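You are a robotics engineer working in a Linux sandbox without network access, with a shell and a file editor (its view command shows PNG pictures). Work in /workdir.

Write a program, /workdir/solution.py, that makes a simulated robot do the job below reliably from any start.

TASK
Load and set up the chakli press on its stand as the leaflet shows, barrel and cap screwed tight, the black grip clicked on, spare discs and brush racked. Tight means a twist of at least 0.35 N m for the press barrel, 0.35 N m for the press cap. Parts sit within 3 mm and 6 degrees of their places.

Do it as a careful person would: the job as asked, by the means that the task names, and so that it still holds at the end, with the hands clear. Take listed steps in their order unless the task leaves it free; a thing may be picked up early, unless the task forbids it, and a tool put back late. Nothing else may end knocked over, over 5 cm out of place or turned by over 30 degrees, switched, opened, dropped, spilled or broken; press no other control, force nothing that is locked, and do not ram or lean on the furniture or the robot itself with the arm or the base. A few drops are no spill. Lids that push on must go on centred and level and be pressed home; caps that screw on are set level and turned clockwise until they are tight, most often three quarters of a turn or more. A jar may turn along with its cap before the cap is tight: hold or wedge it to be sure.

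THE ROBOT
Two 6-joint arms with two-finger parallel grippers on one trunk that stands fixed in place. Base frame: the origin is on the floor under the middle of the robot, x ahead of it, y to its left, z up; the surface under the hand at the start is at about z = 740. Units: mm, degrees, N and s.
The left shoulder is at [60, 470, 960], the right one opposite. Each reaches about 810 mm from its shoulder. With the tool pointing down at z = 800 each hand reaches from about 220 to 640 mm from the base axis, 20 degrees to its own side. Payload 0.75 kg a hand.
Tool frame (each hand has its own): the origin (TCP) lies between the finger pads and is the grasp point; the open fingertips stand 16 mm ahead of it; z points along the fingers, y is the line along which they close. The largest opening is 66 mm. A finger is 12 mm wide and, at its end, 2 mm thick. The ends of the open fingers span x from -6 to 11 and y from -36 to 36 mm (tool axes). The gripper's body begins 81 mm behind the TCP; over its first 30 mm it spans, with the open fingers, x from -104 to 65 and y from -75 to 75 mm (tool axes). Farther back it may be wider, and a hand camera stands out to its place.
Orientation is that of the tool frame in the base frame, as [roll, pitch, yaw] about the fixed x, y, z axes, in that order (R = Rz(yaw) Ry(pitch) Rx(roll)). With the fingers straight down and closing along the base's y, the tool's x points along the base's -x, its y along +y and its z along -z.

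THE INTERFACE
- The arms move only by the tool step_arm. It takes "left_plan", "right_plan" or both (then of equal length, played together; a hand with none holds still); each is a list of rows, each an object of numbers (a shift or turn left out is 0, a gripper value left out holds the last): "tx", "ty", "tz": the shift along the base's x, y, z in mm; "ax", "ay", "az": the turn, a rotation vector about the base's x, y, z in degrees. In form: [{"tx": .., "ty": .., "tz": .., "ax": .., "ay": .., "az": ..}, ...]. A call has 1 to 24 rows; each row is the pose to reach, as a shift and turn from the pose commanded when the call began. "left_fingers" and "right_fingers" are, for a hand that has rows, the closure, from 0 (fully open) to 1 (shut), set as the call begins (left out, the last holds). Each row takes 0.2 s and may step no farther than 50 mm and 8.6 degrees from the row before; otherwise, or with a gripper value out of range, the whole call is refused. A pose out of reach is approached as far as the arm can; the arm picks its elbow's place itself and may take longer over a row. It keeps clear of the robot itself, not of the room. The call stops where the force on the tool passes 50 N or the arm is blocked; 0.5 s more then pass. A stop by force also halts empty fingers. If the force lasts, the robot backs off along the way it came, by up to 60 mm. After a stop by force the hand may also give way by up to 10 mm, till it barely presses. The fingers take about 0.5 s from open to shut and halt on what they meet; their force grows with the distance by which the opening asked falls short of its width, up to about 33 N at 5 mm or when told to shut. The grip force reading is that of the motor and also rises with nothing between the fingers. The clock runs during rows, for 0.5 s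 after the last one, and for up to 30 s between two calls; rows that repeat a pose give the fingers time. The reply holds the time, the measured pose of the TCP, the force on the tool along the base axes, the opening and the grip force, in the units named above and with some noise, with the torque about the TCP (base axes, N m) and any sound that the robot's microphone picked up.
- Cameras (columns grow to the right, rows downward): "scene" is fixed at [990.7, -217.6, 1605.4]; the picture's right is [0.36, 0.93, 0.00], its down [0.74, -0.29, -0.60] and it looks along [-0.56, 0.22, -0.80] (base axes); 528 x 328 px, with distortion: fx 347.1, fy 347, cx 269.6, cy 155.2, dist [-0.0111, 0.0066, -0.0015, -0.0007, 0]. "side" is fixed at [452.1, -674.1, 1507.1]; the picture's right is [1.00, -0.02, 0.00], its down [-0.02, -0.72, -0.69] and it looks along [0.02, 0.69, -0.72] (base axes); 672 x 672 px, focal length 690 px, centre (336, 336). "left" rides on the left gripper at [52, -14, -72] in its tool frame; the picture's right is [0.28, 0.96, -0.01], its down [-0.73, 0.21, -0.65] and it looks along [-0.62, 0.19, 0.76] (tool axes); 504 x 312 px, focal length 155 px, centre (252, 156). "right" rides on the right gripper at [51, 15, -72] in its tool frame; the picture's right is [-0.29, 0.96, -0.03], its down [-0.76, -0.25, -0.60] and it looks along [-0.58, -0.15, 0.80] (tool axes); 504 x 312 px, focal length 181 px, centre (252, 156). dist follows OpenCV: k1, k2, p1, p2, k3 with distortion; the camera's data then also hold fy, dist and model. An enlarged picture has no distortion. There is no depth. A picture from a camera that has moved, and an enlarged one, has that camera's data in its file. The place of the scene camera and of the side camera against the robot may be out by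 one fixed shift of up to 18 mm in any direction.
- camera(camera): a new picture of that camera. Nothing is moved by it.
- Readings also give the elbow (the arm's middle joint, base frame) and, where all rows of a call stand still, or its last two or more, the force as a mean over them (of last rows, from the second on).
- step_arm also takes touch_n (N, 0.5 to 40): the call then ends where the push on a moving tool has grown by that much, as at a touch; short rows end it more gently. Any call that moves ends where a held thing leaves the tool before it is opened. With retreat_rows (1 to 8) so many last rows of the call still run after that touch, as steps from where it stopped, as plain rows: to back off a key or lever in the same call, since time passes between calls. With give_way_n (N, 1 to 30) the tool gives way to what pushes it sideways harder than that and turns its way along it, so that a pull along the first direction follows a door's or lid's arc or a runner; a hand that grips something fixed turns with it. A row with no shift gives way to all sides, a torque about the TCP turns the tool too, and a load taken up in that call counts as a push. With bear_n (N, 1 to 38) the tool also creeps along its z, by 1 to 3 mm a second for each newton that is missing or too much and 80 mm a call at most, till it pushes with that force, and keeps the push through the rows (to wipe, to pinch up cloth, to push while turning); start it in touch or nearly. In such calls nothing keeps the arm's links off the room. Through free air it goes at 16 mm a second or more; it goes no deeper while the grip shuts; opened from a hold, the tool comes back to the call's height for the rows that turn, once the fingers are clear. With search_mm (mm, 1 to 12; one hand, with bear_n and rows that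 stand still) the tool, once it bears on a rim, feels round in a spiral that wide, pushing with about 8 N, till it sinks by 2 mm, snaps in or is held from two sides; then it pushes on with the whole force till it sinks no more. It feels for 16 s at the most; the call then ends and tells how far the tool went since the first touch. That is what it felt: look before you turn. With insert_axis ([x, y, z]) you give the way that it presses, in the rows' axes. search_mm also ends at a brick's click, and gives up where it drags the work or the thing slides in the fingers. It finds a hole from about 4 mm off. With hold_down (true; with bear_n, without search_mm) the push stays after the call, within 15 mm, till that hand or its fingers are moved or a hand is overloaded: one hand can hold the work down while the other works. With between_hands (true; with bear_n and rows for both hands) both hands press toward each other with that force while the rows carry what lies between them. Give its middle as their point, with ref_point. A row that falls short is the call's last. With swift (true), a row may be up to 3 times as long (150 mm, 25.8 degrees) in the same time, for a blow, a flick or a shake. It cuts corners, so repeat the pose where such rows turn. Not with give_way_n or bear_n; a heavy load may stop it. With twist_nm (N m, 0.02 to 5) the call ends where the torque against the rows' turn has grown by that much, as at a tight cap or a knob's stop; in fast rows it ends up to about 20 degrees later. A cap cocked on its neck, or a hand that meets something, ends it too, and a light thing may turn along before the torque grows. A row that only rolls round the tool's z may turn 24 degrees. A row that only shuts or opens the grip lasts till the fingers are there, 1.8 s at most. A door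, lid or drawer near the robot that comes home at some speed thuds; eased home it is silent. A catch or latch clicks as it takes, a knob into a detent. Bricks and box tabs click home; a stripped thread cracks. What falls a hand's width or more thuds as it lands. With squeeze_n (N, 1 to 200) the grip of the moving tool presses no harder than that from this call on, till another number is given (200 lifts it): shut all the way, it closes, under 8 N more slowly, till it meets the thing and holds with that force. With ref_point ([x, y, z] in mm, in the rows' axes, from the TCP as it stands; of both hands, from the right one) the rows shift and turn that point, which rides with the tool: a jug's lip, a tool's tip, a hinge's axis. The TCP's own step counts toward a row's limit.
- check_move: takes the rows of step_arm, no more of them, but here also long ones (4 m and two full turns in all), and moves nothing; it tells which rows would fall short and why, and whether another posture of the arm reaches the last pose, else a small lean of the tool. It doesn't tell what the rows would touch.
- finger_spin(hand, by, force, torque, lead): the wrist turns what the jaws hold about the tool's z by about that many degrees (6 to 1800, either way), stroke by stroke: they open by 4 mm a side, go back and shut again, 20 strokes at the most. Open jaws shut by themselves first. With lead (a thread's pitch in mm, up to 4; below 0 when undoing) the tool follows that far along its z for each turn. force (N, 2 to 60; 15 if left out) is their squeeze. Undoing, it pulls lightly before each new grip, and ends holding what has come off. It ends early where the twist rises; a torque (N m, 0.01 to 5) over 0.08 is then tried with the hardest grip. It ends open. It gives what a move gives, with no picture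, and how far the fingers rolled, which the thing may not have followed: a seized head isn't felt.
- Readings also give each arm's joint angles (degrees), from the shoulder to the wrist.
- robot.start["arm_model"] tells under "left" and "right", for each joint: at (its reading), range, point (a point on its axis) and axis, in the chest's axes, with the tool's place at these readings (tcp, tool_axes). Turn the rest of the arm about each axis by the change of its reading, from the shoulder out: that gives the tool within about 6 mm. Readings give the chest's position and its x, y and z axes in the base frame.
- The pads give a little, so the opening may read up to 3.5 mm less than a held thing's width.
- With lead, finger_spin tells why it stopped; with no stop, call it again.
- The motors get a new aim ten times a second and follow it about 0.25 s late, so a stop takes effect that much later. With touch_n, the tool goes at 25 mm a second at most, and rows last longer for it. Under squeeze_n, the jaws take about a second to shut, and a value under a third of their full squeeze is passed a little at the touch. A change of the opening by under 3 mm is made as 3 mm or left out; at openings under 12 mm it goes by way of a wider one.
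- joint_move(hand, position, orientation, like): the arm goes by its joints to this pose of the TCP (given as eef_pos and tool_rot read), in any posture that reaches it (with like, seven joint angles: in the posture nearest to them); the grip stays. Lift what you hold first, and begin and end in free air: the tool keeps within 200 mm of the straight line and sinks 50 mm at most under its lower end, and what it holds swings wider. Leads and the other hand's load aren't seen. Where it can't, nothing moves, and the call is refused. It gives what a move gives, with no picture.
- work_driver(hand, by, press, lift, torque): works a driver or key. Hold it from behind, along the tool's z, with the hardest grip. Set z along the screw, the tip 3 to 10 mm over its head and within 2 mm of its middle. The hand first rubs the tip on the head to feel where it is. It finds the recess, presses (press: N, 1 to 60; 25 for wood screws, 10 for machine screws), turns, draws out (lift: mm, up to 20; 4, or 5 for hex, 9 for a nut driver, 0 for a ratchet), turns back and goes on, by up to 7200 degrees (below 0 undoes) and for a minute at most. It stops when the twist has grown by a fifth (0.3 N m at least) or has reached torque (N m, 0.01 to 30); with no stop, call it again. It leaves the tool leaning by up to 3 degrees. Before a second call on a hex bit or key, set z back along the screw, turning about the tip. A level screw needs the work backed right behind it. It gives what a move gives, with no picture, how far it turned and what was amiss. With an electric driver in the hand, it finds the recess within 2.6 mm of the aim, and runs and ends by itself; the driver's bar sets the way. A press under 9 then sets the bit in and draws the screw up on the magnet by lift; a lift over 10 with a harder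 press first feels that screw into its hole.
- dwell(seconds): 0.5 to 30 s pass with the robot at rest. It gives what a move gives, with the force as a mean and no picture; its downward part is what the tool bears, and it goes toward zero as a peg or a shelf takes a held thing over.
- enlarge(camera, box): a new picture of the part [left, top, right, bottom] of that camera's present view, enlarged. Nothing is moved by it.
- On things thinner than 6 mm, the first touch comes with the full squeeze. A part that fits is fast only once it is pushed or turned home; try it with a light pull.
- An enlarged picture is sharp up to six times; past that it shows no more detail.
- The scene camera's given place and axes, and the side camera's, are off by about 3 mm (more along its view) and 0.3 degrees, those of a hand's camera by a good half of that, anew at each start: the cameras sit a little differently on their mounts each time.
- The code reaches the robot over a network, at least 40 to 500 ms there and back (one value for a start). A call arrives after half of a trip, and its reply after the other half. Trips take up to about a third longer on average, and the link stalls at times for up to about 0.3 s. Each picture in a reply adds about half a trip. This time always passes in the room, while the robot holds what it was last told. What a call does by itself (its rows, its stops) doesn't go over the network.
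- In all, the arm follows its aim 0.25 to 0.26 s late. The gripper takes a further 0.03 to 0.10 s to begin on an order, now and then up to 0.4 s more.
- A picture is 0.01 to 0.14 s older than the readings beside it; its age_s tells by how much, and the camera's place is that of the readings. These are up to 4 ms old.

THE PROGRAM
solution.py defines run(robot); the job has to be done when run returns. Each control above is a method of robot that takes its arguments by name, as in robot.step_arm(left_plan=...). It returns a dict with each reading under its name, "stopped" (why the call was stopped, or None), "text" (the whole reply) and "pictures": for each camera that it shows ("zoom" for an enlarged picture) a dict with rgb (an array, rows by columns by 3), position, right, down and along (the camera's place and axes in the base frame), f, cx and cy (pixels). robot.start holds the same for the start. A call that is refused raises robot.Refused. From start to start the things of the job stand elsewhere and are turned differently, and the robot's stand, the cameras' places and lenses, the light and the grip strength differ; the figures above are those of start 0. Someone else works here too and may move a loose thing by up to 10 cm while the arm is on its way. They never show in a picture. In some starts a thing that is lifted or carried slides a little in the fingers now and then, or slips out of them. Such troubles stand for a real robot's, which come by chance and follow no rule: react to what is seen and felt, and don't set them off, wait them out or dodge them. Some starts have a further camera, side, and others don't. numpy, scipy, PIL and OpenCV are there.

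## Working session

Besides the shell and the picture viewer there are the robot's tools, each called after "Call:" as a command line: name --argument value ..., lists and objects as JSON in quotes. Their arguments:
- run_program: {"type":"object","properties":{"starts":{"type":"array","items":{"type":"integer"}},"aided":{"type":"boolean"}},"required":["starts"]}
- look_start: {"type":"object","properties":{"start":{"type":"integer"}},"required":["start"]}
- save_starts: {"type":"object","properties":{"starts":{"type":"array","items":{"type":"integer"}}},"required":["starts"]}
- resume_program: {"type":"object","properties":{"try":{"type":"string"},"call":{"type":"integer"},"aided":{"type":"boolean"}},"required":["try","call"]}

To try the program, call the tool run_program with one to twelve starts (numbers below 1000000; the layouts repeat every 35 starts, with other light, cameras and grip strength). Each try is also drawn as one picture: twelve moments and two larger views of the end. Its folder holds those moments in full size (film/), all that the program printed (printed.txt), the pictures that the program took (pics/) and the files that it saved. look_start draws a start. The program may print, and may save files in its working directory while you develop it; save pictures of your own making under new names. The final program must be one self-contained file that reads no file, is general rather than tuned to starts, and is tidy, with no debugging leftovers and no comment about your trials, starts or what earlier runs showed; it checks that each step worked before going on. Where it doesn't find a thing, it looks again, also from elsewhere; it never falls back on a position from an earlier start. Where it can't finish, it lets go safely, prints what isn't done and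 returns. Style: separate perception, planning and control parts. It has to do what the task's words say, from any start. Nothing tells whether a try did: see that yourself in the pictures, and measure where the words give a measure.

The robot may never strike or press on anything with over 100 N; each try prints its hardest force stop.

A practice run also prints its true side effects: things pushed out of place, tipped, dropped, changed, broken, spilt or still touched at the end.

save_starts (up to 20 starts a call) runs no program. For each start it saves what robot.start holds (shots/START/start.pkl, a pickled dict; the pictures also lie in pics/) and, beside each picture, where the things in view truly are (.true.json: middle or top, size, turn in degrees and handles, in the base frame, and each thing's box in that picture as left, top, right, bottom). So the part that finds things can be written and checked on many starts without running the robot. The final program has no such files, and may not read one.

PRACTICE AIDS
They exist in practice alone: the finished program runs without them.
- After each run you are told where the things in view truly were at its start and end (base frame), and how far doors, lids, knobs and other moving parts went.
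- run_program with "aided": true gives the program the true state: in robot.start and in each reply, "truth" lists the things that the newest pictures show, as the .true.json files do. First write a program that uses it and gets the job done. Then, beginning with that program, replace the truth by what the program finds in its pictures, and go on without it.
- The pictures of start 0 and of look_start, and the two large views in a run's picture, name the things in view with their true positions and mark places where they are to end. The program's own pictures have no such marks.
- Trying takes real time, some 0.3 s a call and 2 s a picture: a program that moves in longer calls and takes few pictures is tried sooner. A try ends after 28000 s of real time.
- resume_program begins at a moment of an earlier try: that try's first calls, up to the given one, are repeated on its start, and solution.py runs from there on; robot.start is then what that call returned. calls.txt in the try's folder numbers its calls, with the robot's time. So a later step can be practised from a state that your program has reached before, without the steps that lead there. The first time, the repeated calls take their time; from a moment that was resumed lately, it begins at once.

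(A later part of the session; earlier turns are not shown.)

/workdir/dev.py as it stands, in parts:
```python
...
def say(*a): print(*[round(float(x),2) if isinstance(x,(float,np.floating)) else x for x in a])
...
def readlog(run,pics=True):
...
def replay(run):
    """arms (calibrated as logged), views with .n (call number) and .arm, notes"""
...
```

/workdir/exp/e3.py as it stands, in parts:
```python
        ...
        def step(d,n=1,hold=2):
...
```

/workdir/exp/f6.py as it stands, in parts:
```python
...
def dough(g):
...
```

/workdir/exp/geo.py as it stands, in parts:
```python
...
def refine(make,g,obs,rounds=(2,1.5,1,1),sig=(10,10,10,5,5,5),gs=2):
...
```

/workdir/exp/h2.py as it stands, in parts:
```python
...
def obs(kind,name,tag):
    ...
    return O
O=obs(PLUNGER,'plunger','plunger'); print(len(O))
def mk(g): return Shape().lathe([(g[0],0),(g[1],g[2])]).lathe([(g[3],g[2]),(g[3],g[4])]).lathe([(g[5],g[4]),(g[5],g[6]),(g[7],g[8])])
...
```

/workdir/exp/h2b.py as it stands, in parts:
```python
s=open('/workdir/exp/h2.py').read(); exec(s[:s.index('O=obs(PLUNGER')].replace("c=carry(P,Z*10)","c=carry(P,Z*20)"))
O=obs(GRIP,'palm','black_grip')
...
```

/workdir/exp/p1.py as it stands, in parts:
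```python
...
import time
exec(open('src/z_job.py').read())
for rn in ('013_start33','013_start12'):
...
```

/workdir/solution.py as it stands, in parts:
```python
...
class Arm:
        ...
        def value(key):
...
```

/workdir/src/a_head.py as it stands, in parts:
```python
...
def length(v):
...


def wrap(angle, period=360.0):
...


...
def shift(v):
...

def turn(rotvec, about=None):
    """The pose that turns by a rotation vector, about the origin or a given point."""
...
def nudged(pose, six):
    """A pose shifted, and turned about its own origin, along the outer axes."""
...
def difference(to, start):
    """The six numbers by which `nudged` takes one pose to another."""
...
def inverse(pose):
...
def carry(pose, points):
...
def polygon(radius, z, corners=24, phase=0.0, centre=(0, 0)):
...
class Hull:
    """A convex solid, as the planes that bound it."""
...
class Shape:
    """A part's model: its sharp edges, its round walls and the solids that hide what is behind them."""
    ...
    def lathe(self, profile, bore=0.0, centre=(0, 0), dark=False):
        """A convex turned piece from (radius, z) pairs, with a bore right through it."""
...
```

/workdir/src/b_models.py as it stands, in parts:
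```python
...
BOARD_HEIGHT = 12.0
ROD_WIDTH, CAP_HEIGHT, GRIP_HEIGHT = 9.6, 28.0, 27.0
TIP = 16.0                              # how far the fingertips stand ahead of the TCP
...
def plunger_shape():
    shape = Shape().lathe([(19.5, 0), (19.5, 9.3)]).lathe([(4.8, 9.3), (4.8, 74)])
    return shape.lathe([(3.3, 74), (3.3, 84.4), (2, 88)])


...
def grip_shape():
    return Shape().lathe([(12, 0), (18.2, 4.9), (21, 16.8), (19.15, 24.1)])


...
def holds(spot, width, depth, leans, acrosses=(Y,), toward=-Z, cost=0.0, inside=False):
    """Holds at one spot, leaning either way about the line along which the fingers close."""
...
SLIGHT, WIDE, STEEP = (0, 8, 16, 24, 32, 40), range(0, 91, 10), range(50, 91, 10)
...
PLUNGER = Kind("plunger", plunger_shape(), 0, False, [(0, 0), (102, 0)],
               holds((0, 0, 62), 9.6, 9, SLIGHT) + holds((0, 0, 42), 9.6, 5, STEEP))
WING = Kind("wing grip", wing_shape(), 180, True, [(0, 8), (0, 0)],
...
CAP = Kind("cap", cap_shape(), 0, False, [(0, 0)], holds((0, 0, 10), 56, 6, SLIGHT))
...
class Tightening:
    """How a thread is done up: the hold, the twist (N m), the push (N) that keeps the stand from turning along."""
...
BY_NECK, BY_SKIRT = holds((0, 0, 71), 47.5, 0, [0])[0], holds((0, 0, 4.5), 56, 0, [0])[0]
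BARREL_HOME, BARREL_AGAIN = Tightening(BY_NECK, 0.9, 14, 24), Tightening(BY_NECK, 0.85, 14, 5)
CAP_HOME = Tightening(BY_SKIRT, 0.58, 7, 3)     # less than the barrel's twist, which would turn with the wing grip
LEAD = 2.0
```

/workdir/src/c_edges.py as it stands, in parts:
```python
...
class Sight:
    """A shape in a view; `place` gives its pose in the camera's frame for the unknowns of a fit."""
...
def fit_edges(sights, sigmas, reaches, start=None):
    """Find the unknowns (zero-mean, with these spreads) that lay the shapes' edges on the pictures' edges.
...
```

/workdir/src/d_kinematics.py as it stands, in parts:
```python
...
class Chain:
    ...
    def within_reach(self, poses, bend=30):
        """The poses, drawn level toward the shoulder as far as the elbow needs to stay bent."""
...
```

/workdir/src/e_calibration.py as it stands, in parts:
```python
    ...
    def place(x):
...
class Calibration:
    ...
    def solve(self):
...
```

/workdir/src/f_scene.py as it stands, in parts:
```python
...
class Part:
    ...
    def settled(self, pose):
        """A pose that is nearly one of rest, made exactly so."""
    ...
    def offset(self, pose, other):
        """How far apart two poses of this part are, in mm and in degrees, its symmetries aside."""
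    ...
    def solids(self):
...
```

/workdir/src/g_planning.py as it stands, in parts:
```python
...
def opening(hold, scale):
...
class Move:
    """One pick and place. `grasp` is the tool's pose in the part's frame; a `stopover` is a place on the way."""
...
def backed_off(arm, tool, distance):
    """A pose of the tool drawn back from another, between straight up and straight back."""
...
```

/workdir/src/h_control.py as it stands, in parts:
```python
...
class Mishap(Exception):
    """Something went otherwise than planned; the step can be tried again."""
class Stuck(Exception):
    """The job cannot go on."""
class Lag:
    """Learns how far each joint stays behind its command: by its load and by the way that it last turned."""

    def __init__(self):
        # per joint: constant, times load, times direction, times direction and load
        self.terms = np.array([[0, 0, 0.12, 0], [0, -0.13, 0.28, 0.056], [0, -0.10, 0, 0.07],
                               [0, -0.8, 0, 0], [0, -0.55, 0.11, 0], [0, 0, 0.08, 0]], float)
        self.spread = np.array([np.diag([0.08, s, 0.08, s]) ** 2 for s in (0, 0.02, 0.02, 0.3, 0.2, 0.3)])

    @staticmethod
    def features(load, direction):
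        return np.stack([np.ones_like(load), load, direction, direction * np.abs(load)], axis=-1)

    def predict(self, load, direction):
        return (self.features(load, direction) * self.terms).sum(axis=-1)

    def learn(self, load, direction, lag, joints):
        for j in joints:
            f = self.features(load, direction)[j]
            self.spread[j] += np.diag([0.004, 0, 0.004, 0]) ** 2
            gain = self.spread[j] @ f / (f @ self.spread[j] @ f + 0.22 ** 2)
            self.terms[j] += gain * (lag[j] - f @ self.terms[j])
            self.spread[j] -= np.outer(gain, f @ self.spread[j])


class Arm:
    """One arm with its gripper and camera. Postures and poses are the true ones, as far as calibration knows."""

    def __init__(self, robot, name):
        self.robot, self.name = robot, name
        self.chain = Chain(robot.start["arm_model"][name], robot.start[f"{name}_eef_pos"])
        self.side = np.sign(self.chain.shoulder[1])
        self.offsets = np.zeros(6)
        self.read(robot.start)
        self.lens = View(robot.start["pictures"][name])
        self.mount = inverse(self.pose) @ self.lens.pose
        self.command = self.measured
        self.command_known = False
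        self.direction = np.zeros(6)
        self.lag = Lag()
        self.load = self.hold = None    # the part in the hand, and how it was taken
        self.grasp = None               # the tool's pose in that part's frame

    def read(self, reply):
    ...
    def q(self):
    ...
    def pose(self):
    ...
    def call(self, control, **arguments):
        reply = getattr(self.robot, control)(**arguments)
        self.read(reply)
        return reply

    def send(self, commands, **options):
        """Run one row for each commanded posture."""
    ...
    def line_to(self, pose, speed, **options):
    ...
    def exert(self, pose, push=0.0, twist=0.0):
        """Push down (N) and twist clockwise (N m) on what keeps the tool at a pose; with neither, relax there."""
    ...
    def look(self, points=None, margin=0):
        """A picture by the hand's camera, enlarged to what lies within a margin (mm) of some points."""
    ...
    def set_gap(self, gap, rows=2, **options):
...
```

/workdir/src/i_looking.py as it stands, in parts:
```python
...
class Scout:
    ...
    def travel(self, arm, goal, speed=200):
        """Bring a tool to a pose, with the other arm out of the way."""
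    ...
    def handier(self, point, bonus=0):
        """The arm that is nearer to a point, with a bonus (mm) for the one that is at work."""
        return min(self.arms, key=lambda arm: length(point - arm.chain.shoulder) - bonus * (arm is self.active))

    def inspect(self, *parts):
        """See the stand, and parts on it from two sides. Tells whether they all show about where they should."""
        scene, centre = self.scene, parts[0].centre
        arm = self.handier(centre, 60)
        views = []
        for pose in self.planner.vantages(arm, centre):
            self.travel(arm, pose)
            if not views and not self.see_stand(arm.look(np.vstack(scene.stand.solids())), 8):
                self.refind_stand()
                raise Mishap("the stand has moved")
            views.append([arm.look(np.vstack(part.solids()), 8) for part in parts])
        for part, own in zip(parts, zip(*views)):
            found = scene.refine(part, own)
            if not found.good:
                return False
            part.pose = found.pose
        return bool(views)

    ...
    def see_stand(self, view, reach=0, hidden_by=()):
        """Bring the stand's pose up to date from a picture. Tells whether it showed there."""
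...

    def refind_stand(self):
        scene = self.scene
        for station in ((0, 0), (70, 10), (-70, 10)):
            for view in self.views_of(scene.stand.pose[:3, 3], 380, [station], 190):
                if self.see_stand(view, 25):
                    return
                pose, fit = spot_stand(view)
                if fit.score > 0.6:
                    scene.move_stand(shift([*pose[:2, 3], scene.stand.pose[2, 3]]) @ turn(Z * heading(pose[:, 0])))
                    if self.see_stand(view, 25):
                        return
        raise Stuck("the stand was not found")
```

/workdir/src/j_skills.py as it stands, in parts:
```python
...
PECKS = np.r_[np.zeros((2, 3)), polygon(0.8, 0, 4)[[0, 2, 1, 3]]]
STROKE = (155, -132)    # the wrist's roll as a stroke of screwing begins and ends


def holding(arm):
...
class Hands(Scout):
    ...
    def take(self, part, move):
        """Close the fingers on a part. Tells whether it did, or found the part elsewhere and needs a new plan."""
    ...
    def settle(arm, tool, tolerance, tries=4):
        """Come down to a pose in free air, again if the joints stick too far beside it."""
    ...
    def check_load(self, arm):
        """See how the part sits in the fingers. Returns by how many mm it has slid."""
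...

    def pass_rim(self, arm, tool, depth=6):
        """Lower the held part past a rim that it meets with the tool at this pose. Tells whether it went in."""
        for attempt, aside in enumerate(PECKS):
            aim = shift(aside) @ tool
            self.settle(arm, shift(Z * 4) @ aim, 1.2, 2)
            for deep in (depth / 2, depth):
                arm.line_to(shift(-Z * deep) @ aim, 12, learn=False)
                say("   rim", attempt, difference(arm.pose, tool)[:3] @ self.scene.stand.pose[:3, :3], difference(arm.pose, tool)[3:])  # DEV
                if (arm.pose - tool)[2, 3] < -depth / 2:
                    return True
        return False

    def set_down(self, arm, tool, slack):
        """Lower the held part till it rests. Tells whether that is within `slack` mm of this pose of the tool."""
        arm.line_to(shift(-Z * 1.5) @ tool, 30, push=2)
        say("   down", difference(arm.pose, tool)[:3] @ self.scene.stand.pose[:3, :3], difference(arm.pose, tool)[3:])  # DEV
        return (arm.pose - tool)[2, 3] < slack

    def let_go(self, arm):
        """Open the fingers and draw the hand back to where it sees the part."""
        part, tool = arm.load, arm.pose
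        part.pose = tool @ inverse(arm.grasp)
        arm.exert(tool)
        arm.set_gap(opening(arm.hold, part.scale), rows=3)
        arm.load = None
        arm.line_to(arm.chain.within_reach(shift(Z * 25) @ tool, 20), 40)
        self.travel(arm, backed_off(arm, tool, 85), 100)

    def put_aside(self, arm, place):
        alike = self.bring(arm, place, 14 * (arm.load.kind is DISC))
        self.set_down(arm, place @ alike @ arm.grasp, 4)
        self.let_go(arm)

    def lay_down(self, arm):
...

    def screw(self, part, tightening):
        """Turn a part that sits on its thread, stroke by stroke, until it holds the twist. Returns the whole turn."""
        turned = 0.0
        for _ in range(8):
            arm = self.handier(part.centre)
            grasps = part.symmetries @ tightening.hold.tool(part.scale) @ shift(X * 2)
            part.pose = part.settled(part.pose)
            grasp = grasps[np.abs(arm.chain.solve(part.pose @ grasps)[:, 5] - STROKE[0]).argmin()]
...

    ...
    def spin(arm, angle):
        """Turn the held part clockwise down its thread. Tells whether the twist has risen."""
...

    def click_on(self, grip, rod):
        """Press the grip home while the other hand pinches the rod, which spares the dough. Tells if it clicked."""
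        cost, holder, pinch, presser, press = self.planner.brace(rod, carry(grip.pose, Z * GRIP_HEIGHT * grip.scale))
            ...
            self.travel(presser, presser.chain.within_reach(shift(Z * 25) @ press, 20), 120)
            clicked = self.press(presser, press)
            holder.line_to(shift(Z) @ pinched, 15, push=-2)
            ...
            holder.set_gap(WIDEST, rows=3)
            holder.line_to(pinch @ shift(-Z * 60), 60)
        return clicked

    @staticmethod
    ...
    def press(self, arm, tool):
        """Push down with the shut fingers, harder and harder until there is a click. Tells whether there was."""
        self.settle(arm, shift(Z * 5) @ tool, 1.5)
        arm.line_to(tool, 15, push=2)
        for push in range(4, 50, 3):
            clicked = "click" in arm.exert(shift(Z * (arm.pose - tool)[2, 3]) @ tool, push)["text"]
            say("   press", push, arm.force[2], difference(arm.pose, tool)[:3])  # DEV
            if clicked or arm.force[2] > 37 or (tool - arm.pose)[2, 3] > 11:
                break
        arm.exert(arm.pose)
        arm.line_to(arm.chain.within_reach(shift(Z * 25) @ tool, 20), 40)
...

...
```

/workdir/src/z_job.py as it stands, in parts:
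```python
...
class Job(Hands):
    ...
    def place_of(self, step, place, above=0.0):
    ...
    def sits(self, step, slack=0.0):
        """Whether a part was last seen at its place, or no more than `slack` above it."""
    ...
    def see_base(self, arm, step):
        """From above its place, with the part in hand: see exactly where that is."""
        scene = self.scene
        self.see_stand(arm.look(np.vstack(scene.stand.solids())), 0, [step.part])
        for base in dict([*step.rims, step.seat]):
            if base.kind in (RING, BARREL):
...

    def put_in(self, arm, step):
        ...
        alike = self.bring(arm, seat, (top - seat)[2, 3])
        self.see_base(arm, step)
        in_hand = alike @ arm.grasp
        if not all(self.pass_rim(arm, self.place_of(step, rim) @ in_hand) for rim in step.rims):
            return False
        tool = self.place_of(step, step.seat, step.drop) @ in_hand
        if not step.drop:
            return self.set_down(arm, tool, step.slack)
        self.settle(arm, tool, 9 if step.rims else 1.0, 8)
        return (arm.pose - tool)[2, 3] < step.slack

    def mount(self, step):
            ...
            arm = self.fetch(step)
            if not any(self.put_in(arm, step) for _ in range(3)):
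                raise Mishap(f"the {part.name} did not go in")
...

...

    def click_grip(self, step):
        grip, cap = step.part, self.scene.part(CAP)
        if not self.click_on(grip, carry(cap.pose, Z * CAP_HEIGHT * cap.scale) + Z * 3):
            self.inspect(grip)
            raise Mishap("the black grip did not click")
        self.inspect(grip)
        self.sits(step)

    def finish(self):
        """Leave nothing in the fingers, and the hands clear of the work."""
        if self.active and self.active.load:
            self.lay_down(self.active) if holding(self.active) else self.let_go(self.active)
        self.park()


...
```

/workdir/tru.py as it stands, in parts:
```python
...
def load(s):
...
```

View /workdir/v/a.jpg

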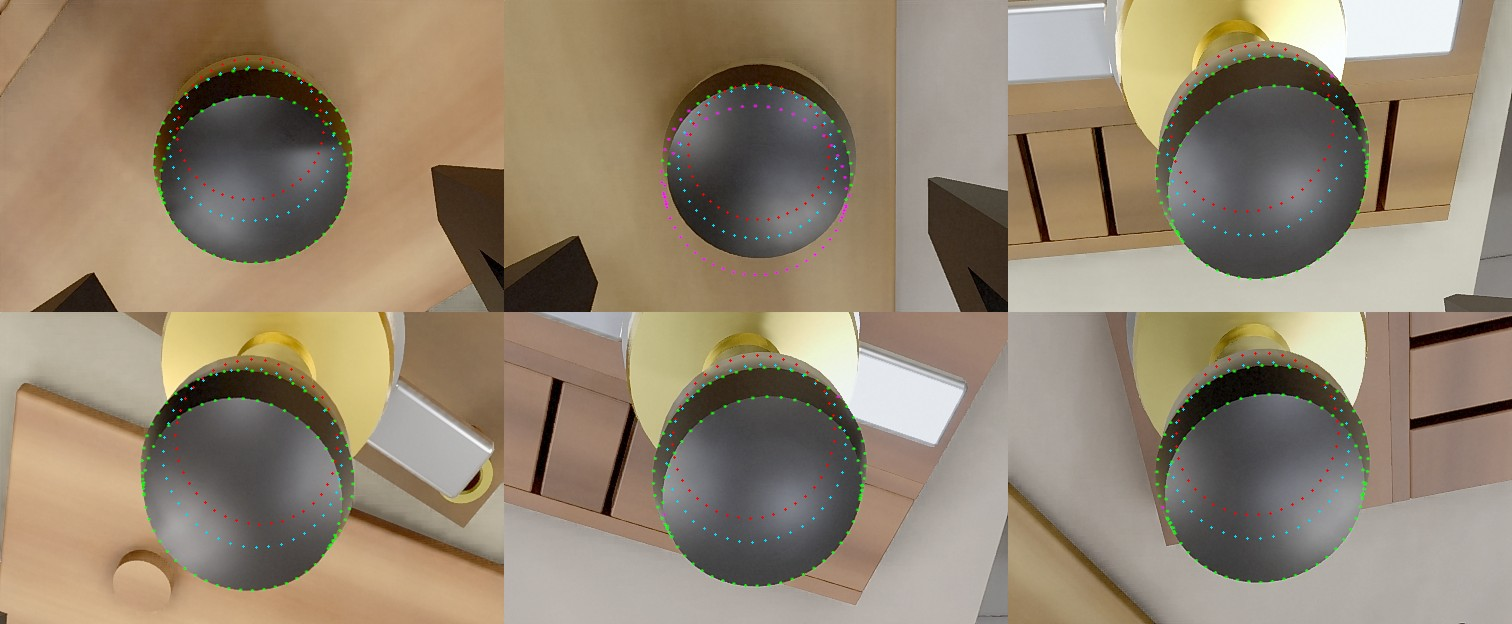

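```bash
cd /workdir && ./lg 026_start12 262 320 | grep -E "twist|see stand" | awk '{printf "%s:%s,%s,%s ", $1,$3,$4,$5} END{print ""}'; ./lg 026_start12 374 392 | grep -E "twist|see stand" | awk '{printf "%s:%s,%s,%s ", $1,$3,$4,$5} END{print ""}'; ./lg 026_start12 542 548 | grep twist | awk '{printf "%s:%s,%s,%s ", $1,$3,$4,$5} END{print ""}'; cat > tw.py <<'E'
import sys; sys.path.insert(0,'/workdir')
from dev import *
run,a,b=sys.argv[1],int(sys.argv[2]),int(sys.argv[3]); i=-1; last=None; out=[]
for n,k,r in readlog(run,False):
    if n=='note': continue
    i+=1
    if not a<=i<=b or not r.get('truth'): continue
    y={w:t['yaw'] for w in ('stand','ring','barrel','wing','press cap') for t in r['truth'] if w in t['name']}
    g=lambda p,q: f"{wrap(y[p]-y[q]):.0f}" if p in y and q in y else '?'
    s=f"s{y.get('stand',0):.0f} r{g('ring','stand')} b{g('barrel','ring')}"+(f" w{g('wing','stand')} c{g('press cap','barrel')}" if len(sys.argv)>4 else '')
    h=k.get('hand') or ('left' if 'left_plan' in k else 'right')
    if s!=last: out.append(f"{i}:{s} T{r.get(h+'_ft_torque',[0,0,0])[2]}")
    last=s
print(' | '.join(out))
E
python tw.py 026_start12 261 400; python tw.py 026_start12 540 560 c; python tw.py 026_start33 270 370;  python tw.py 026_start33 578 600 c
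```

```text
263:2.52,0.3,15.0 264:5.85,0.2,13.8 265:7.71,0.4,15.2 266:9.14,0.5,16.8 267:10.24,0.7,16.2 268:11.45,0.7,17.7 269:12.94,0.7,15.3 270:14.63,0.7,18.6 271:16.41,0.6,17.3 272:18.85,0.5,19.2 273:21.8,0.49,17.9 274:25.21,0.3,16.5 275:29.35,0.2,13.7 276:32.53,0.4,14.8 282:stand,0.86,[249] 293:0.2,0.75,13.3 294:0.68,0.6,14.3 295:1.27,0.7,14.7 296:1.79,0.8,12.6 297:2.07,0.9,12.6 298:2.76,0.7,15.4 299:3.06,0.9,12.6 300:3.2,0.97,12.3 301:3.3,0.97,13.9 302:3.46,0.9,13.3 303:3.76,0.7,16.2 304:3.97,0.8,13.7 305:4.17,0.9,14.3 306:4.31,0.8,12.7 307:4.47,0.8,12.7 308:4.65,0.9,13.3 309:5.56,0.7,15.7 310:6.16,0.8,13.0 311:6.86,0.8,10.9 312:8.37,0.7,11.8 313:10.77,0.7,12.7 314:15.48,0.2,11.5 315:19.46,0.4,14.5 316:22.09,0.5,13.1 317:27.06,0.3,11.3 318:32.65,0.2,10.7 
375:2.51,0.2,14.5 376:5.08,0.3,13.3 377:6.69,0.4,17.1 378:7.79,0.6,15.5 379:11.28,0.2,13.0 380:12.93,0.6,13.1 381:14.23,0.7,16.3 382:14.87,0.8,12.8 383:15.17,0.8,15.1 384:15.37,0.8,15.3 385:15.67,0.9,15.3 391:stand,0.87,[274] 
543:1.3,0.19,4.5 544:2.01,0.4,5.0 545:2.21,0.5,3.8 546:2.47,0.5,3.8 547:2.65,0.5,4.5 
261:s-20 r-62 b73 T0.01 | 262:s-20 r-59 b48 T-0.11 | 263:s-20 r-62 b48 T0.36 | 266:s-20 r-62 b47 T0.58 | 268:s-20 r-62 b46 T0.79 | 270:s-20 r-62 b45 T0.73 | 277:s-20 r-61 b44 T-0.08 | 278:s-20 r-61 b45 T-0.01 | 292:s-20 r-62 b45 T-0.03 | 299:s-20 r-62 b44 T0.99 | 307:s-20 r-62 b43 T0.89 | 355:s-20 r-61 b42 T0.01 | 374:s-20 r-60 b43 T-0.07 | 375:s-20 r-62 b43 T0.24 | 376:s-20 r-62 b42 T0.33 | 378:s-20 r-62 b41 T0.68 | 380:s-20 r-62 b40 T0.67 | 383:s-20 r-62 b39 T0.84
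540:s-20 r-62 b39 w2 c-123 T0.05 | 541:s-20 r-62 b39 w2 c136 T0.06 | 542:s-20 r-60 b39 w4 c96 T-0.08 | 543:s-20 r-61 b38 w3 c97 T0.19 | 544:s-20 r-62 b39 w2 c96 T0.4 | 547:s-20 r-62 b38 w1 c97 T0.55 | 548:s-20 r-62 b38 w1 c96 T-0.08 | 549:s-20 r-62 b38 w1 c97 T-0.05
270:s-5 r-61 b-77 T0.01 | 271:s-5 r-62 b-175 T-0.01 | 272:s-5 r-61 b100 T-0.02 | 273:s-5 r-62 b100 T0.39 | 275:s-5 r-62 b99 T0.37 | 277:s-5 r-62 b98 T0.82 | 278:s-5 r-62 b97 T0.91 | 281:s-5 r-62 b96 T0.94 | 286:s-5 r-62 b95 T0.87 | 292:s-5 r-62 b94 T0.86 | 298:s-5 r-62 b93 T0.86 | 302:s-5 r-61 b93 T-0.02 | 351:s-5 r-62 b93 T-0.03 | 355:s-5 r-62 b92 T0.75
578:s-5 r-62 b93 w0 c28 T0.04 | 579:s-5 r-60 b92 w2 c-58 T-0.06 | 580:s-5 r-62 b92 w0 c-58 T0.17 | 581:s-5 r-62 b92 w-1 c-59 T0.44 | 583:s-5 r-62 b91 w-1 c-58 T0.49
```

```bash
cd /workdir && for r in 026_start12 026_start33 013_start12 013_start33; do n=$(./lg $r | grep "closed dough" | head -1 | cut -d' ' -f1); echo $r; ./lg $r $n $((n+22)) | grep -E "held|settle|SITS|see barrel" | cut -c1-100 | head -8; python tz.py $r $((n+4)) $((n+18)) dough barrel | cut -d'|' -f1,2 | tail -4; done; python tz.py 026_start33 700 870 dough barrel | cut -d'|' -f1,2 | awk '{k=$2 $3 $7 $8; if(k!=l) print; l=k}' | tail -12
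```

```text
026_start12
348 held dough 0.76 355 29.1 [0.8 0.2 -0.1] [-0.4 -0.2 -1.8]
350 see barrel 0.68 490 [-0.4 0.0 0.] [0. -0. -0.0]
351 settle [0.76 -0.4 4.0 -0.7 -0.5 -0.0]
353 settle [-0.79 1.5 1.0 -0.3 -0.2 -0.3]
364 SITS dough [-2.21 -28.0 0.9] [-0.9 2.5 0.5] 0.26
367 see barrel 0.73 585 [0.8 -0.0 0.4] [0.6 -0.9 -0.0]
352 dough[334, -37, 874] y-68 t0| barrel[335, -40, 811] y-39 t0
353 dough[335, -38, 842] y-68 t1| barrel[335, -40, 811] y-39 t0
354 dough[334, -37, 839] y-68 t0| barrel[335, -40, 811] y-39 t0
355 dough[334, -37, 797] y-68 t0| barrel[335, -39, 811] y-39 t0
026_start33
323 held dough 0.78 242 30.4 [-1.2 0.2 2.5] [0.1 0.0 -0.2]
325 see barrel 0.7 352 [-0.4 -0.43 0.] [-0. -0. -0.0]
326 settle [-1.27 0.7 -0.7 -0.3 0.0 0.2]
328 settle [-1.31 1.7 -3.8 0.4 0.3 0.1]
330 settle [-1.39 -0.6 -0.0 -0.2 0.0 0.0]
339 SITS dough [-2.37 -31.5 1.1] [-1.6 -0.8 0.5] 0.24
328 dough[345, -31, 880] y51 t1| barrel[346, -34, 810] y27 t0
329 dough[345, -34, 874] y51 t1| barrel[346, -34, 810] y27 t0
330 dough[345, -34, 842] y51 t1| barrel[346, -34, 810] y27 t0
332 dough[344, -35, 795] y51 t0| barrel[346, -34, 810] y27 t0
013_start12
370 held dough 0.78 342 30.4 [-1.7 0.1 -2.9] [-0.3 -1.3 -1.0]
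372 see barrel 0.74 482 [-0.5 0.6 0.5] [0.9 0.5 -0.0]
373 settle [0.72 -0.3 -0.2 -0.1 -0.2 0.2]
376 settle [0.08 -0.1 1.2 -0.0 0.0 -0.2]
388 settle [-0.28 0.7 -0.3 0.1 0.1 0.3]
374 dough[337, -42, 877] y-70 t0| barrel[336, -41, 811] y-37 t0
375 dough[337, -41, 874] y-70 t0| barrel[336, -41, 811] y-37 t0
376 dough[336, -40, 844] y-70 t0| barrel[336, -41, 811] y-37 t0
378 dough[339, -42, 797] y-70 t0| barrel[336, -41, 811] y-35 t0
013_start33
345 held dough 0.8 257 32.5 [-0.47 0.3 0.0] [-0.0 -0.1 -0.3]
347 see barrel 0.71 350 [0.0 -0.5 0.5] [-0.4 -0.3 -0.0]
348 settle [-1.58 0.2 -2.0 0.5 0.1 -0.1]
350 settle [-0.36 -0.2 -1.1 -0.0 0.1 -0.2]
352 settle [-1.4 0.17 -0.0 0.2 0.1 -0.2]
364 settle [0.42 1.0 0.4 -0. 0.1 0.3]
352 dough[346, -34, 843] y51 t0| barrel[346, -34, 810] y32 t0
353 dough[345, -34, 841] y51 t1| barrel[346, -34, 810] y32 t0
354 dough[345, -34, 795] y51 t0| barrel[346, -34, 810] y32 t0
355 dough[345, -35, 795] y51 t0| barrel[346, -34, 810] y33 t0
700 dough[345, -35, 795] y48 t0| barrel[346, -34, 810] y25 t0
712 dough[344, -35, 795] y48 t0| barrel[346, -34, 810] y25 t0
728 dough[345, -35, 793] y48 t0| barrel[346, -34, 810] y25 t0
729 dough[344, -35, 793] y48 t0| barrel[346, -34, 810] y25 t0
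732 dough[345, -35, 791] y48 t1| barrel[346, -34, 810] y25 t0
776 dough[345, -36, 791] y48 t0| barrel[346, -34, 810] y25 t0
819 dough[345, -37, 791] y49 t0| barrel[346, -34, 810] y25 t0
842 dough[344, -36, 795] y49 t0| barrel[346, -34, 810] y25 t0
862 dough[344, -37, 791] y49 t0| barrel[346, -34, 810] y25 t0
863 dough[345, -37, 791] y49 t0| barrel[346, -34, 810] y25 t0
```

```bash
cd /workdir
cat > exp/h2c.py <<'E'
s=open('/workdir/exp/h2.py').read(); exec(s[:s.index('O=obs(PLUNGER')])
O=[]
def mk(g): return Shape().lathe([(g[4],0),(g[0],g[1]),(g[2],g[3])])
g=[20.85,16,18.95,23.5,18.3]
for rn,ns in (('026_start33',(624,626,667,669)),('026_start12',(586,588))):
    A,V,N=replay(rn); _,stand,scale,_=N['cal'][0]
    for v in V:
        if v.n in ns:
            t=[t for t in v.truth if 'palm' in t['name']][0]
            P=shift(np.array(t['centre'])-Z*13.5*scale+[-1.5,2,-.3])@S(scale); B=inverse(v.pose)
            f=fit_edges([Sight(v,mk(g),lambda x:B@nudged(P,x))],(5,5,.01,.01,.01,.01),[4,3,2,1]); O.append([v,nudged(P,f.unknowns)])
g=refine(mk,g,O,sig=(5,5,.01,.01,.01,.01))
E
python exp/h2c.py; for r in 026_start33 026_start12; do ./lg $r | grep "see stand" | awk '{printf "%s:%s%s ",$1,$4,$5} END{print ""}'; done
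```

```text
[21.4  12.92 19.43 20.31 19.45] 0.836
126:0.86[401] 128:0.87[336] 139:0.84[509] 153:0.84[234] 165:0.87[274] 181:0.93[190] 193:0.88[239] 210:0.94[97] 222:0.91[262] 244:0.86[208] 261:0.85[218] 306:0.87[286] 308:0.89[202] 324:0.82[166] 336:0.92[227] 365:0.92[256] 382:0.86[192] 418:0.75[115] 431:0.83[144] 449:0.9[220] 461:0.86[296] 466:0.83[88] 504:0.94[153] 516:0.84[86] 541:0.91[204] 563:0.91[195] 590:0.92[306] 592:0.93[157] 599:0.87[273] 614:0.83[252] 623:0.86[217] 666:0.89[122] 703:0.9[110] 742:0.88[116] 784:0.88[119] 827:0.9[102] 
118:0.81[397] 120:0.84[337] 134:0.83[515] 147:0.87[247] 159:0.81[303] 173:0.8[277] 181:0.85[328] 198:0.72[100] 213:0.83[275] 233:0.82[224] 250:0.83[232] 282:0.86[249] 324:0.88[290] 326:0.93[268] 349:0.93[170] 361:0.81[269] 391:0.87[274] 407:0.85[227] 426:0.85[291] 442:0.93[127] 455:0.84[272] 460:0.81[235] 476:0.92[172] 493:0.83[275] 513:0.86[197] 530:0.86[197] 553:0.89[228] 555:0.86[145] 562:0.84[290] 576:0.81[224] 585:0.83[244] 598:0.75[279] 607:0.84[237] 620:0.76[275] 630:0.83[250] 643:0.75[273] 654:0.83[245] 667:0.77[269] 677:0.82[249] 690:0.76[275] 699:0.84[236] 
```

```bash
cd /workdir && python - <<'E'
import re
def sub(f,a,b,n=1):
    s=open('src/'+f).read(); assert a in s,(f,a); open('src/'+f,'w').write(s.replace(a,b,n))
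sub('b_models.py','''    shape = Shape().lathe([(19.5, 0), (19.5, 9.3)]).lathe([(4.8, 9.3), (4.8, 74)])
    return shape.lathe([(3.3, 74), (3.3, 84.4), (2, 88)])''','''    shape = Shape().lathe([(19.4, 0), (19.85, 10.8)]).lathe([(4.95, 10.8), (4.95, 74.2)])
    return shape.lathe([(3.45, 74.2), (3.45, 85.1), (2, 88.1)])''')
sub('b_models.py','''    return Shape().lathe([(12, 0), (18.2, 4.9), (21, 16.8), (19.15, 24.1)])''','''    shape = Shape().lathe([(16, 0), (19, 3.5), (20.9, 16.1), (18.96, 23.4)])
    shape.solids.append((Hull(polygon(18.5, 23.4), polygon(5, GRIP_HEIGHT)), None))
    return shape''')
sub('b_models.py','= 9.6, 28.0','= 9.9, 28.0')
sub('b_models.py','holds((0, 0, 62), 9.6, 9, SLIGHT) + holds((0, 0, 42), 9.6, 5, STEEP)','holds((0, 0, 62), ROD_WIDTH, 9, SLIGHT) + holds((0, 0, 42), ROD_WIDTH, 5, STEEP)')
sub('b_models.py','Tightening(BY_SKIRT, 0.58, 7, 3) ','Tightening(BY_SKIRT, 0.65, 7, 5) ')
sub('b_models.py','Tightening(BY_NECK, 0.9, 14, 24), Tightening(BY_NECK, 0.85, 14, 5)','Tightening(BY_NECK, 0.9, 14, 28), Tightening(BY_NECK, 0.85, 14, 8)')
sub('h_control.py','''        self.lag = Lag()
''','''        self.lag = Lag()
        self.snapped = False            # whether a snap has been heard since this was last cleared
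''')
sub('h_control.py','''        self.read(reply)
        return reply
''','''        self.read(reply)
        self.snapped |= "snap" in reply["text"].partition("heard")[2]
        return reply
''')
s=open('src/j_skills.py').read()
a=s.index('    def pass_rim'); b=s.index('    def set_down')
s=s[:a]+'''    def pass_rim(self, arm, place, depth=6):
        """Lower the held part past a rim that it meets at this place. Tells whether it went in."""
        for attempt, aside in enumerate(PECKS):
            tool = place @ arm.grasp
            aim = shift(aside) @ tool
            self.settle(arm, shift(Z * 4) @ aim, 1.2, 2)
            if attempt % 2 and self.check_load(arm) > 2:
                break
            for deep in (depth / 2, depth):
                arm.line_to(shift(-Z * deep) @ aim, 12, learn=False)
                say("   rim", attempt, difference(arm.pose, tool)[:3] @ self.scene.stand.pose[:3, :3], difference(arm.pose, tool)[3:])  # DEV
                if (arm.pose - tool)[2, 3] < -depth / 2:
                    return True
        return False

'''+s[b:]
a=s.index('    def let_go'); b=s.index('    def put_aside')
s=s[:a]+'''    def let_go(self, arm, hanging=False):
        """Open the fingers, little by little if the part hangs free, and draw the hand back to where it sees it."""
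        part, tool = arm.load, arm.pose
        part.pose, arm.load = tool @ inverse(arm.grasp), None
        if hanging:
            for play in (-2.5, 1)[not part.kind.soft:]:
                arm.set_gap(arm.hold.width * part.scale + play, rows=3)
        else:
            arm.exert(tool)
        arm.set_gap(opening(arm.hold, part.scale), rows=3)
        arm.line_to(arm.chain.within_reach(shift(Z * 25) @ tool, 20), 40)
        self.travel(arm, backed_off(arm, tool, 85), 100)

'''+s[b:]
a=s.index('    def screw('); b=s.index('    @staticmethod\n    def spin')
s=s[:a]+'''    def take_to_turn(self, part, hold, roll):
        """Take a part that sits on its thread from straight above, with the wrist at this roll. Returns the arm."""
        arm = self.handier(part.centre)
        grasps = part.symmetries @ hold.tool(part.scale) @ shift(X * 2)
        part.pose = part.settled(part.pose)
        grasp = grasps[np.abs(arm.chain.solve(part.pose @ grasps)[:, 5] - roll).argmin()]
        if not self.take(part, Move(0, arm, hold, grasp)):
            raise Mishap(f"the {part.name} is not where it was")
        return arm

    def end_stroke(self, arm):
        part, seated = arm.load, arm.load.pose
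        self.let_go(arm)
        part.pose = seated
        self.check_stand(arm)

    def screw(self, part, tightening):
        """Turn a part down its thread, stroke by stroke, until it has borne the twist long enough."""
        beats = tightening.beats
        for _ in range(12):
            arm = self.take_to_turn(part, tightening.hold, STROKE[0])
            begun = arm.q[5]  # DEV
            if self.spin(arm, arm.q[5] - STROKE[1]):
                beats = self.tighten(arm, tightening, beats)
            say("  stroke", part.name, begun - arm.q[5], beats)  # DEV
            self.end_stroke(arm)
            if beats <= 0:
                return
        raise Stuck(f"the {part.name} does not get tight")

'''+s[b:]
a=s.index('    @staticmethod\n    def tighten'); b=s.index('    def click_on')
s=s[:a]+'''    @staticmethod
    def tighten(arm, tightening, beats):
        """Keep up the twist on the held part for some beats, or till it turns on or slips far. Returns those left.

        A beat in which the pads slip counts the less, the weaker the twist was.
        """
        start, begun = arm.pose, arm.q[5]
        axis = (start @ inverse(arm.grasp))[:3, 3]
        asked = wanted = tightening.twist
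        for _ in range(3 * tightening.beats + 10):
            tool = shift(Z * (arm.pose - start)[2, 3]) @ turn(Z * (arm.q[5] - begun), axis) @ start
            arm.exert(tool, tightening.push, asked)
            beats -= np.interp(arm.torque[2], [LEAST_TWIST, 0.82 * wanted], [0, 1])
            asked = min(asked + np.clip(0.5 * (wanted - arm.torque[2]), -0.3, 0.07), 1.3 * wanted)
            say("   twist", begun - arm.q[5], arm.torque[2], arm.force[2], (arm.pose - start)[2, 3])  # DEV
            if beats <= 0 or begun - arm.q[5] > 32:
                break
        return beats

'''+s[b:]
s=s.replace('''STROKE = (155, -132)    # the wrist's roll as a stroke of screwing begins and ends
''','''STROKE = (155, -132)    # the wrist's roll as a stroke of screwing begins and ends
LEAST_TWIST = 0.42      # the twist that the task asks for, with the wrist's own friction
''')
s=s.replace('''        for push in range(4, 50, 3):
            clicked = "click" in arm.exert(shift(Z * (arm.pose - tool)[2, 3]) @ tool, push)["text"]
            say("   press", push, arm.force[2], difference(arm.pose, tool)[:3])  # DEV
            if clicked or arm.force[2] > 37 or (tool - arm.pose)[2, 3] > 11:
                break
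''','''        for push in range(4, 47, 3):
            if arm.snapped or arm.force[2] > 37 or (tool - arm.pose)[2, 3] > 11:
                break
            arm.exert(shift(Z * (arm.pose - tool)[2, 3]) @ tool, push)
            say("   press", push, arm.force[2], difference(arm.pose, tool)[:3])  # DEV
''')
s=s.replace('''shift(Z * 25) @ tool, 20), 40)
        return clicked
''','''shift(Z * 25) @ tool, 20), 40)
''').replace("harder and harder until there is a click. Tells whether there was.","harder and harder until there is a snap.")
s=s.replace("            clicked = self.press(presser, press)","            self.press(presser, press)").replace('''60), 60)
        return clicked
''','''60), 60)
''').replace("which spares the dough. Tells if it clicked.","which spares the dough.")
open('src/j_skills.py','w').write(s)

sub('i_looking.py','''            if not views and not self.see_stand(arm.look(np.vstack(scene.stand.solids())), 8):
                self.refind_stand()
                raise Mishap("the stand has moved")
''','''            if not views and not self.check_stand(arm):
                raise Mishap("the stand has moved")
''')
sub('i_looking.py','''    def refind_stand(self):''','''    def check_stand(self, arm):
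        """See the stand from where a hand is, else from farther off. Tells whether it is about where it was."""
        stand, before, here = self.scene.stand, self.scene.stand.pose, arm.pose
        if not self.see_stand(arm.look(np.vstack(stand.solids())), 8, [arm.load] if arm.load else []):
            self.refind_stand()
            self.travel(arm, here)
        return stand.offset(stand.pose, before)[0] < 10

    def refind_stand(self):''')
sub('i_looking.py','''        return min(self.arms, key=lambda arm: length(point - arm.chain.shoulder) - bonus * (arm is self.active))''','''        if self.active and self.active.load:
            return self.active
        return min(self.arms, key=lambda arm: length(point - arm.chain.shoulder) - bonus * (arm is self.active))''')
sub('z_job.py','''        """From above its place, with the part in hand: see exactly where that is."""
        scene = self.scene
        self.see_stand(arm.look(np.vstack(scene.stand.solids())), 0, [step.part])
''','''        """From above its place, with the part in hand: see exactly where the parts are that it has to meet."""
        scene = self.scene
''')
sub('z_job.py','''        self.see_base(arm, step)
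        in_hand = alike @ arm.grasp
        if not all(self.pass_rim(arm, self.place_of(step, rim) @ in_hand) for rim in step.rims):
            return False
        tool = self.place_of(step, step.seat, step.drop) @ in_hand
        if not step.drop:
            return self.set_down(arm, tool, step.slack)
        self.settle(arm, tool, 9 if step.rims else 1.0, 8)
''','''        if not self.check_stand(arm):
            return False
        self.see_base(arm, step)
        if not all(self.pass_rim(arm, self.place_of(step, rim) @ alike) for rim in step.rims):
            return False
        tool = self.place_of(step, step.seat, step.drop) @ alike @ arm.grasp
        if not step.drop:
            return self.set_down(arm, tool, step.slack)
        self.settle(arm, tool, 0.7, 10)
''')
sub('z_job.py','''            if not any(self.put_in(arm, step) for _ in range(3)):''','''            arm.snapped = False
            if not any(self.put_in(arm, step) for _ in range(4)):''')
sub('z_job.py','''            self.let_go(arm)
            part.pose, part.mounted''','''            self.let_go(arm, step.drop > 0)
            part.pose, part.mounted''')
s=open('src/z_job.py').read()
a=s.index('    def click_grip'); b=s.index('    def finish')
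s=s[:a]+'''    def click_grip(self, step):
        grip, cap = step.part, self.scene.part(CAP)
        if not any(arm.snapped for arm in self.arms):
            self.click_on(grip, carry(cap.pose, Z * CAP_HEIGHT * cap.scale) + Z * 3)
        if not (self.inspect(grip) and self.sits(step) and any(arm.snapped for arm in self.arms)):
            raise Mishap("the black grip did not click on")

'''+s[b:]
open('src/z_job.py','w').write(s)
E
grep -n "snapped" src/*.py | wc -l; python tx.py 026_start33 652 652 all | head -20
```

```text
6
652 clock: 1201.2
left_eef_pos: [354.6, -27.6, 875.4]
left_tool_rot: [159.9, -78.7, -97.1]
left_ft_force: [-5.0, 3.2, 0.9]
left_ft_torque: [0.0, 0.03, -0.09]
left_finger_gap: 8.7
left_grasp_force: 33.1
left_joint angles: [40.0, 51.1, 0.0, 78.2, 89.5, 73.7, 55.8]
left_elbow: [268.0, 296.0, 1101.9]
right_eef_pos: [344.8, -40.0, 940.7]
right_tool_rot: [-179.8, 0.8, 85.2]
right_ft_force: [-3.6, -5.2, 20.0]
right_ft_torque: [0.4, -0.08, 0.01]
right_finger_gap: 0.0
right_grasp_force: 23.6
right_joint angles: [56.6, 34.8, 0.0, 61.3, -0.2, 84.6, 151.3]
right_elbow: [180.8, -286.0, 1171.8]
right joints allow a turn about the tool's z of: [20.0, -320.0]
chest position: [-0.2, 0.1, 960.0]
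chest axes: [[1.0, 0.0, 0.0002], [0.0, 1.0, 0.0], [-0.0002, 0.0, 1.0]]
```

```bash
cd /workdir && cat > lint.py <<'E'
import ast,builtins,symtable,re,sys
src=open('/workdir/solution.py').read()
top=symtable.symtable(src,'s','exec'); G={s.get_name() for s in top.get_symbols() if s.is_assigned() or s.is_imported() or s.is_namespace()}|set(dir(builtins))|{'REC'}
def walk(t):
    for s in t.get_symbols():
        if s.is_global() and s.is_referenced() and s.get_name() not in G: print('undefined',s.get_name(),'in',t.get_name())
        if t.get_type()=='function' and s.is_local() and s.is_assigned() and not s.is_referenced() and s.get_name()!='_' and not any(s.get_name() in [x.get_name() for x in c.get_symbols()] for c in t.get_children()): print('unused local',s.get_name(),t.get_name())
    for c in t.get_children(): walk(c)
walk(top)
tree=ast.parse(src)
defs={n.name for n in ast.walk(tree) if isinstance(n,(ast.FunctionDef,ast.ClassDef))}
attrs={n.attr for n in ast.walk(tree) if isinstance(n,ast.Attribute) and isinstance(n.ctx,ast.Store)}|defs|{n.id for n in ast.walk(tree) if isinstance(n,ast.Name) and isinstance(n.ctx,ast.Store)}
for n in ast.walk(tree):
    if isinstance(n,ast.Attribute) and isinstance(n.value,(ast.Name,ast.Attribute)) and (getattr(n.value,'id',None) or n.value.attr) in('self','arm','scene','planner','part','step','chain','kind','hold','move') and n.attr not in attrs: print('attr?',n.attr,n.lineno)
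for d in sorted(defs|{s.get_name() for s in top.get_symbols() if s.is_assigned() or s.is_imported()}):
    if len(re.findall(r'\b'+d+r'\b',src))<2 and not d.startswith('_') and d!='run': print('unused',d)
for i,l in enumerate(src.splitlines()):
    if len(l)>120 and not l.endswith('# DEV') and len(sys.argv)>1: print('long',i+1,len(l))
E
python lint.py
```

```text
unused local spots profile
unused local here jacobian
unused local sight fit_in_view
unused local rounds fit_in_view
unused local turns __init__
unused local sight match
unused local sparse search
unused local size echo
unused local sparse echo
unused local spots find_board
unused local least recognise
unused local arm hold_costs
unused local gap best_alike
unused local relief best_alike
unused local scene stopovers
unused local picks clearing
unused local way vantages
unused local swept stand_shift
unused local outward viewpoint
unused local start send
unused local pace timed
unused local arm views_of
unused local axis spin
attr? any 2269
unused itertools
unused swing
```

```bash
cd /workdir && sed -i "/unused local/d" lint.py
```

```text
(no output)
```

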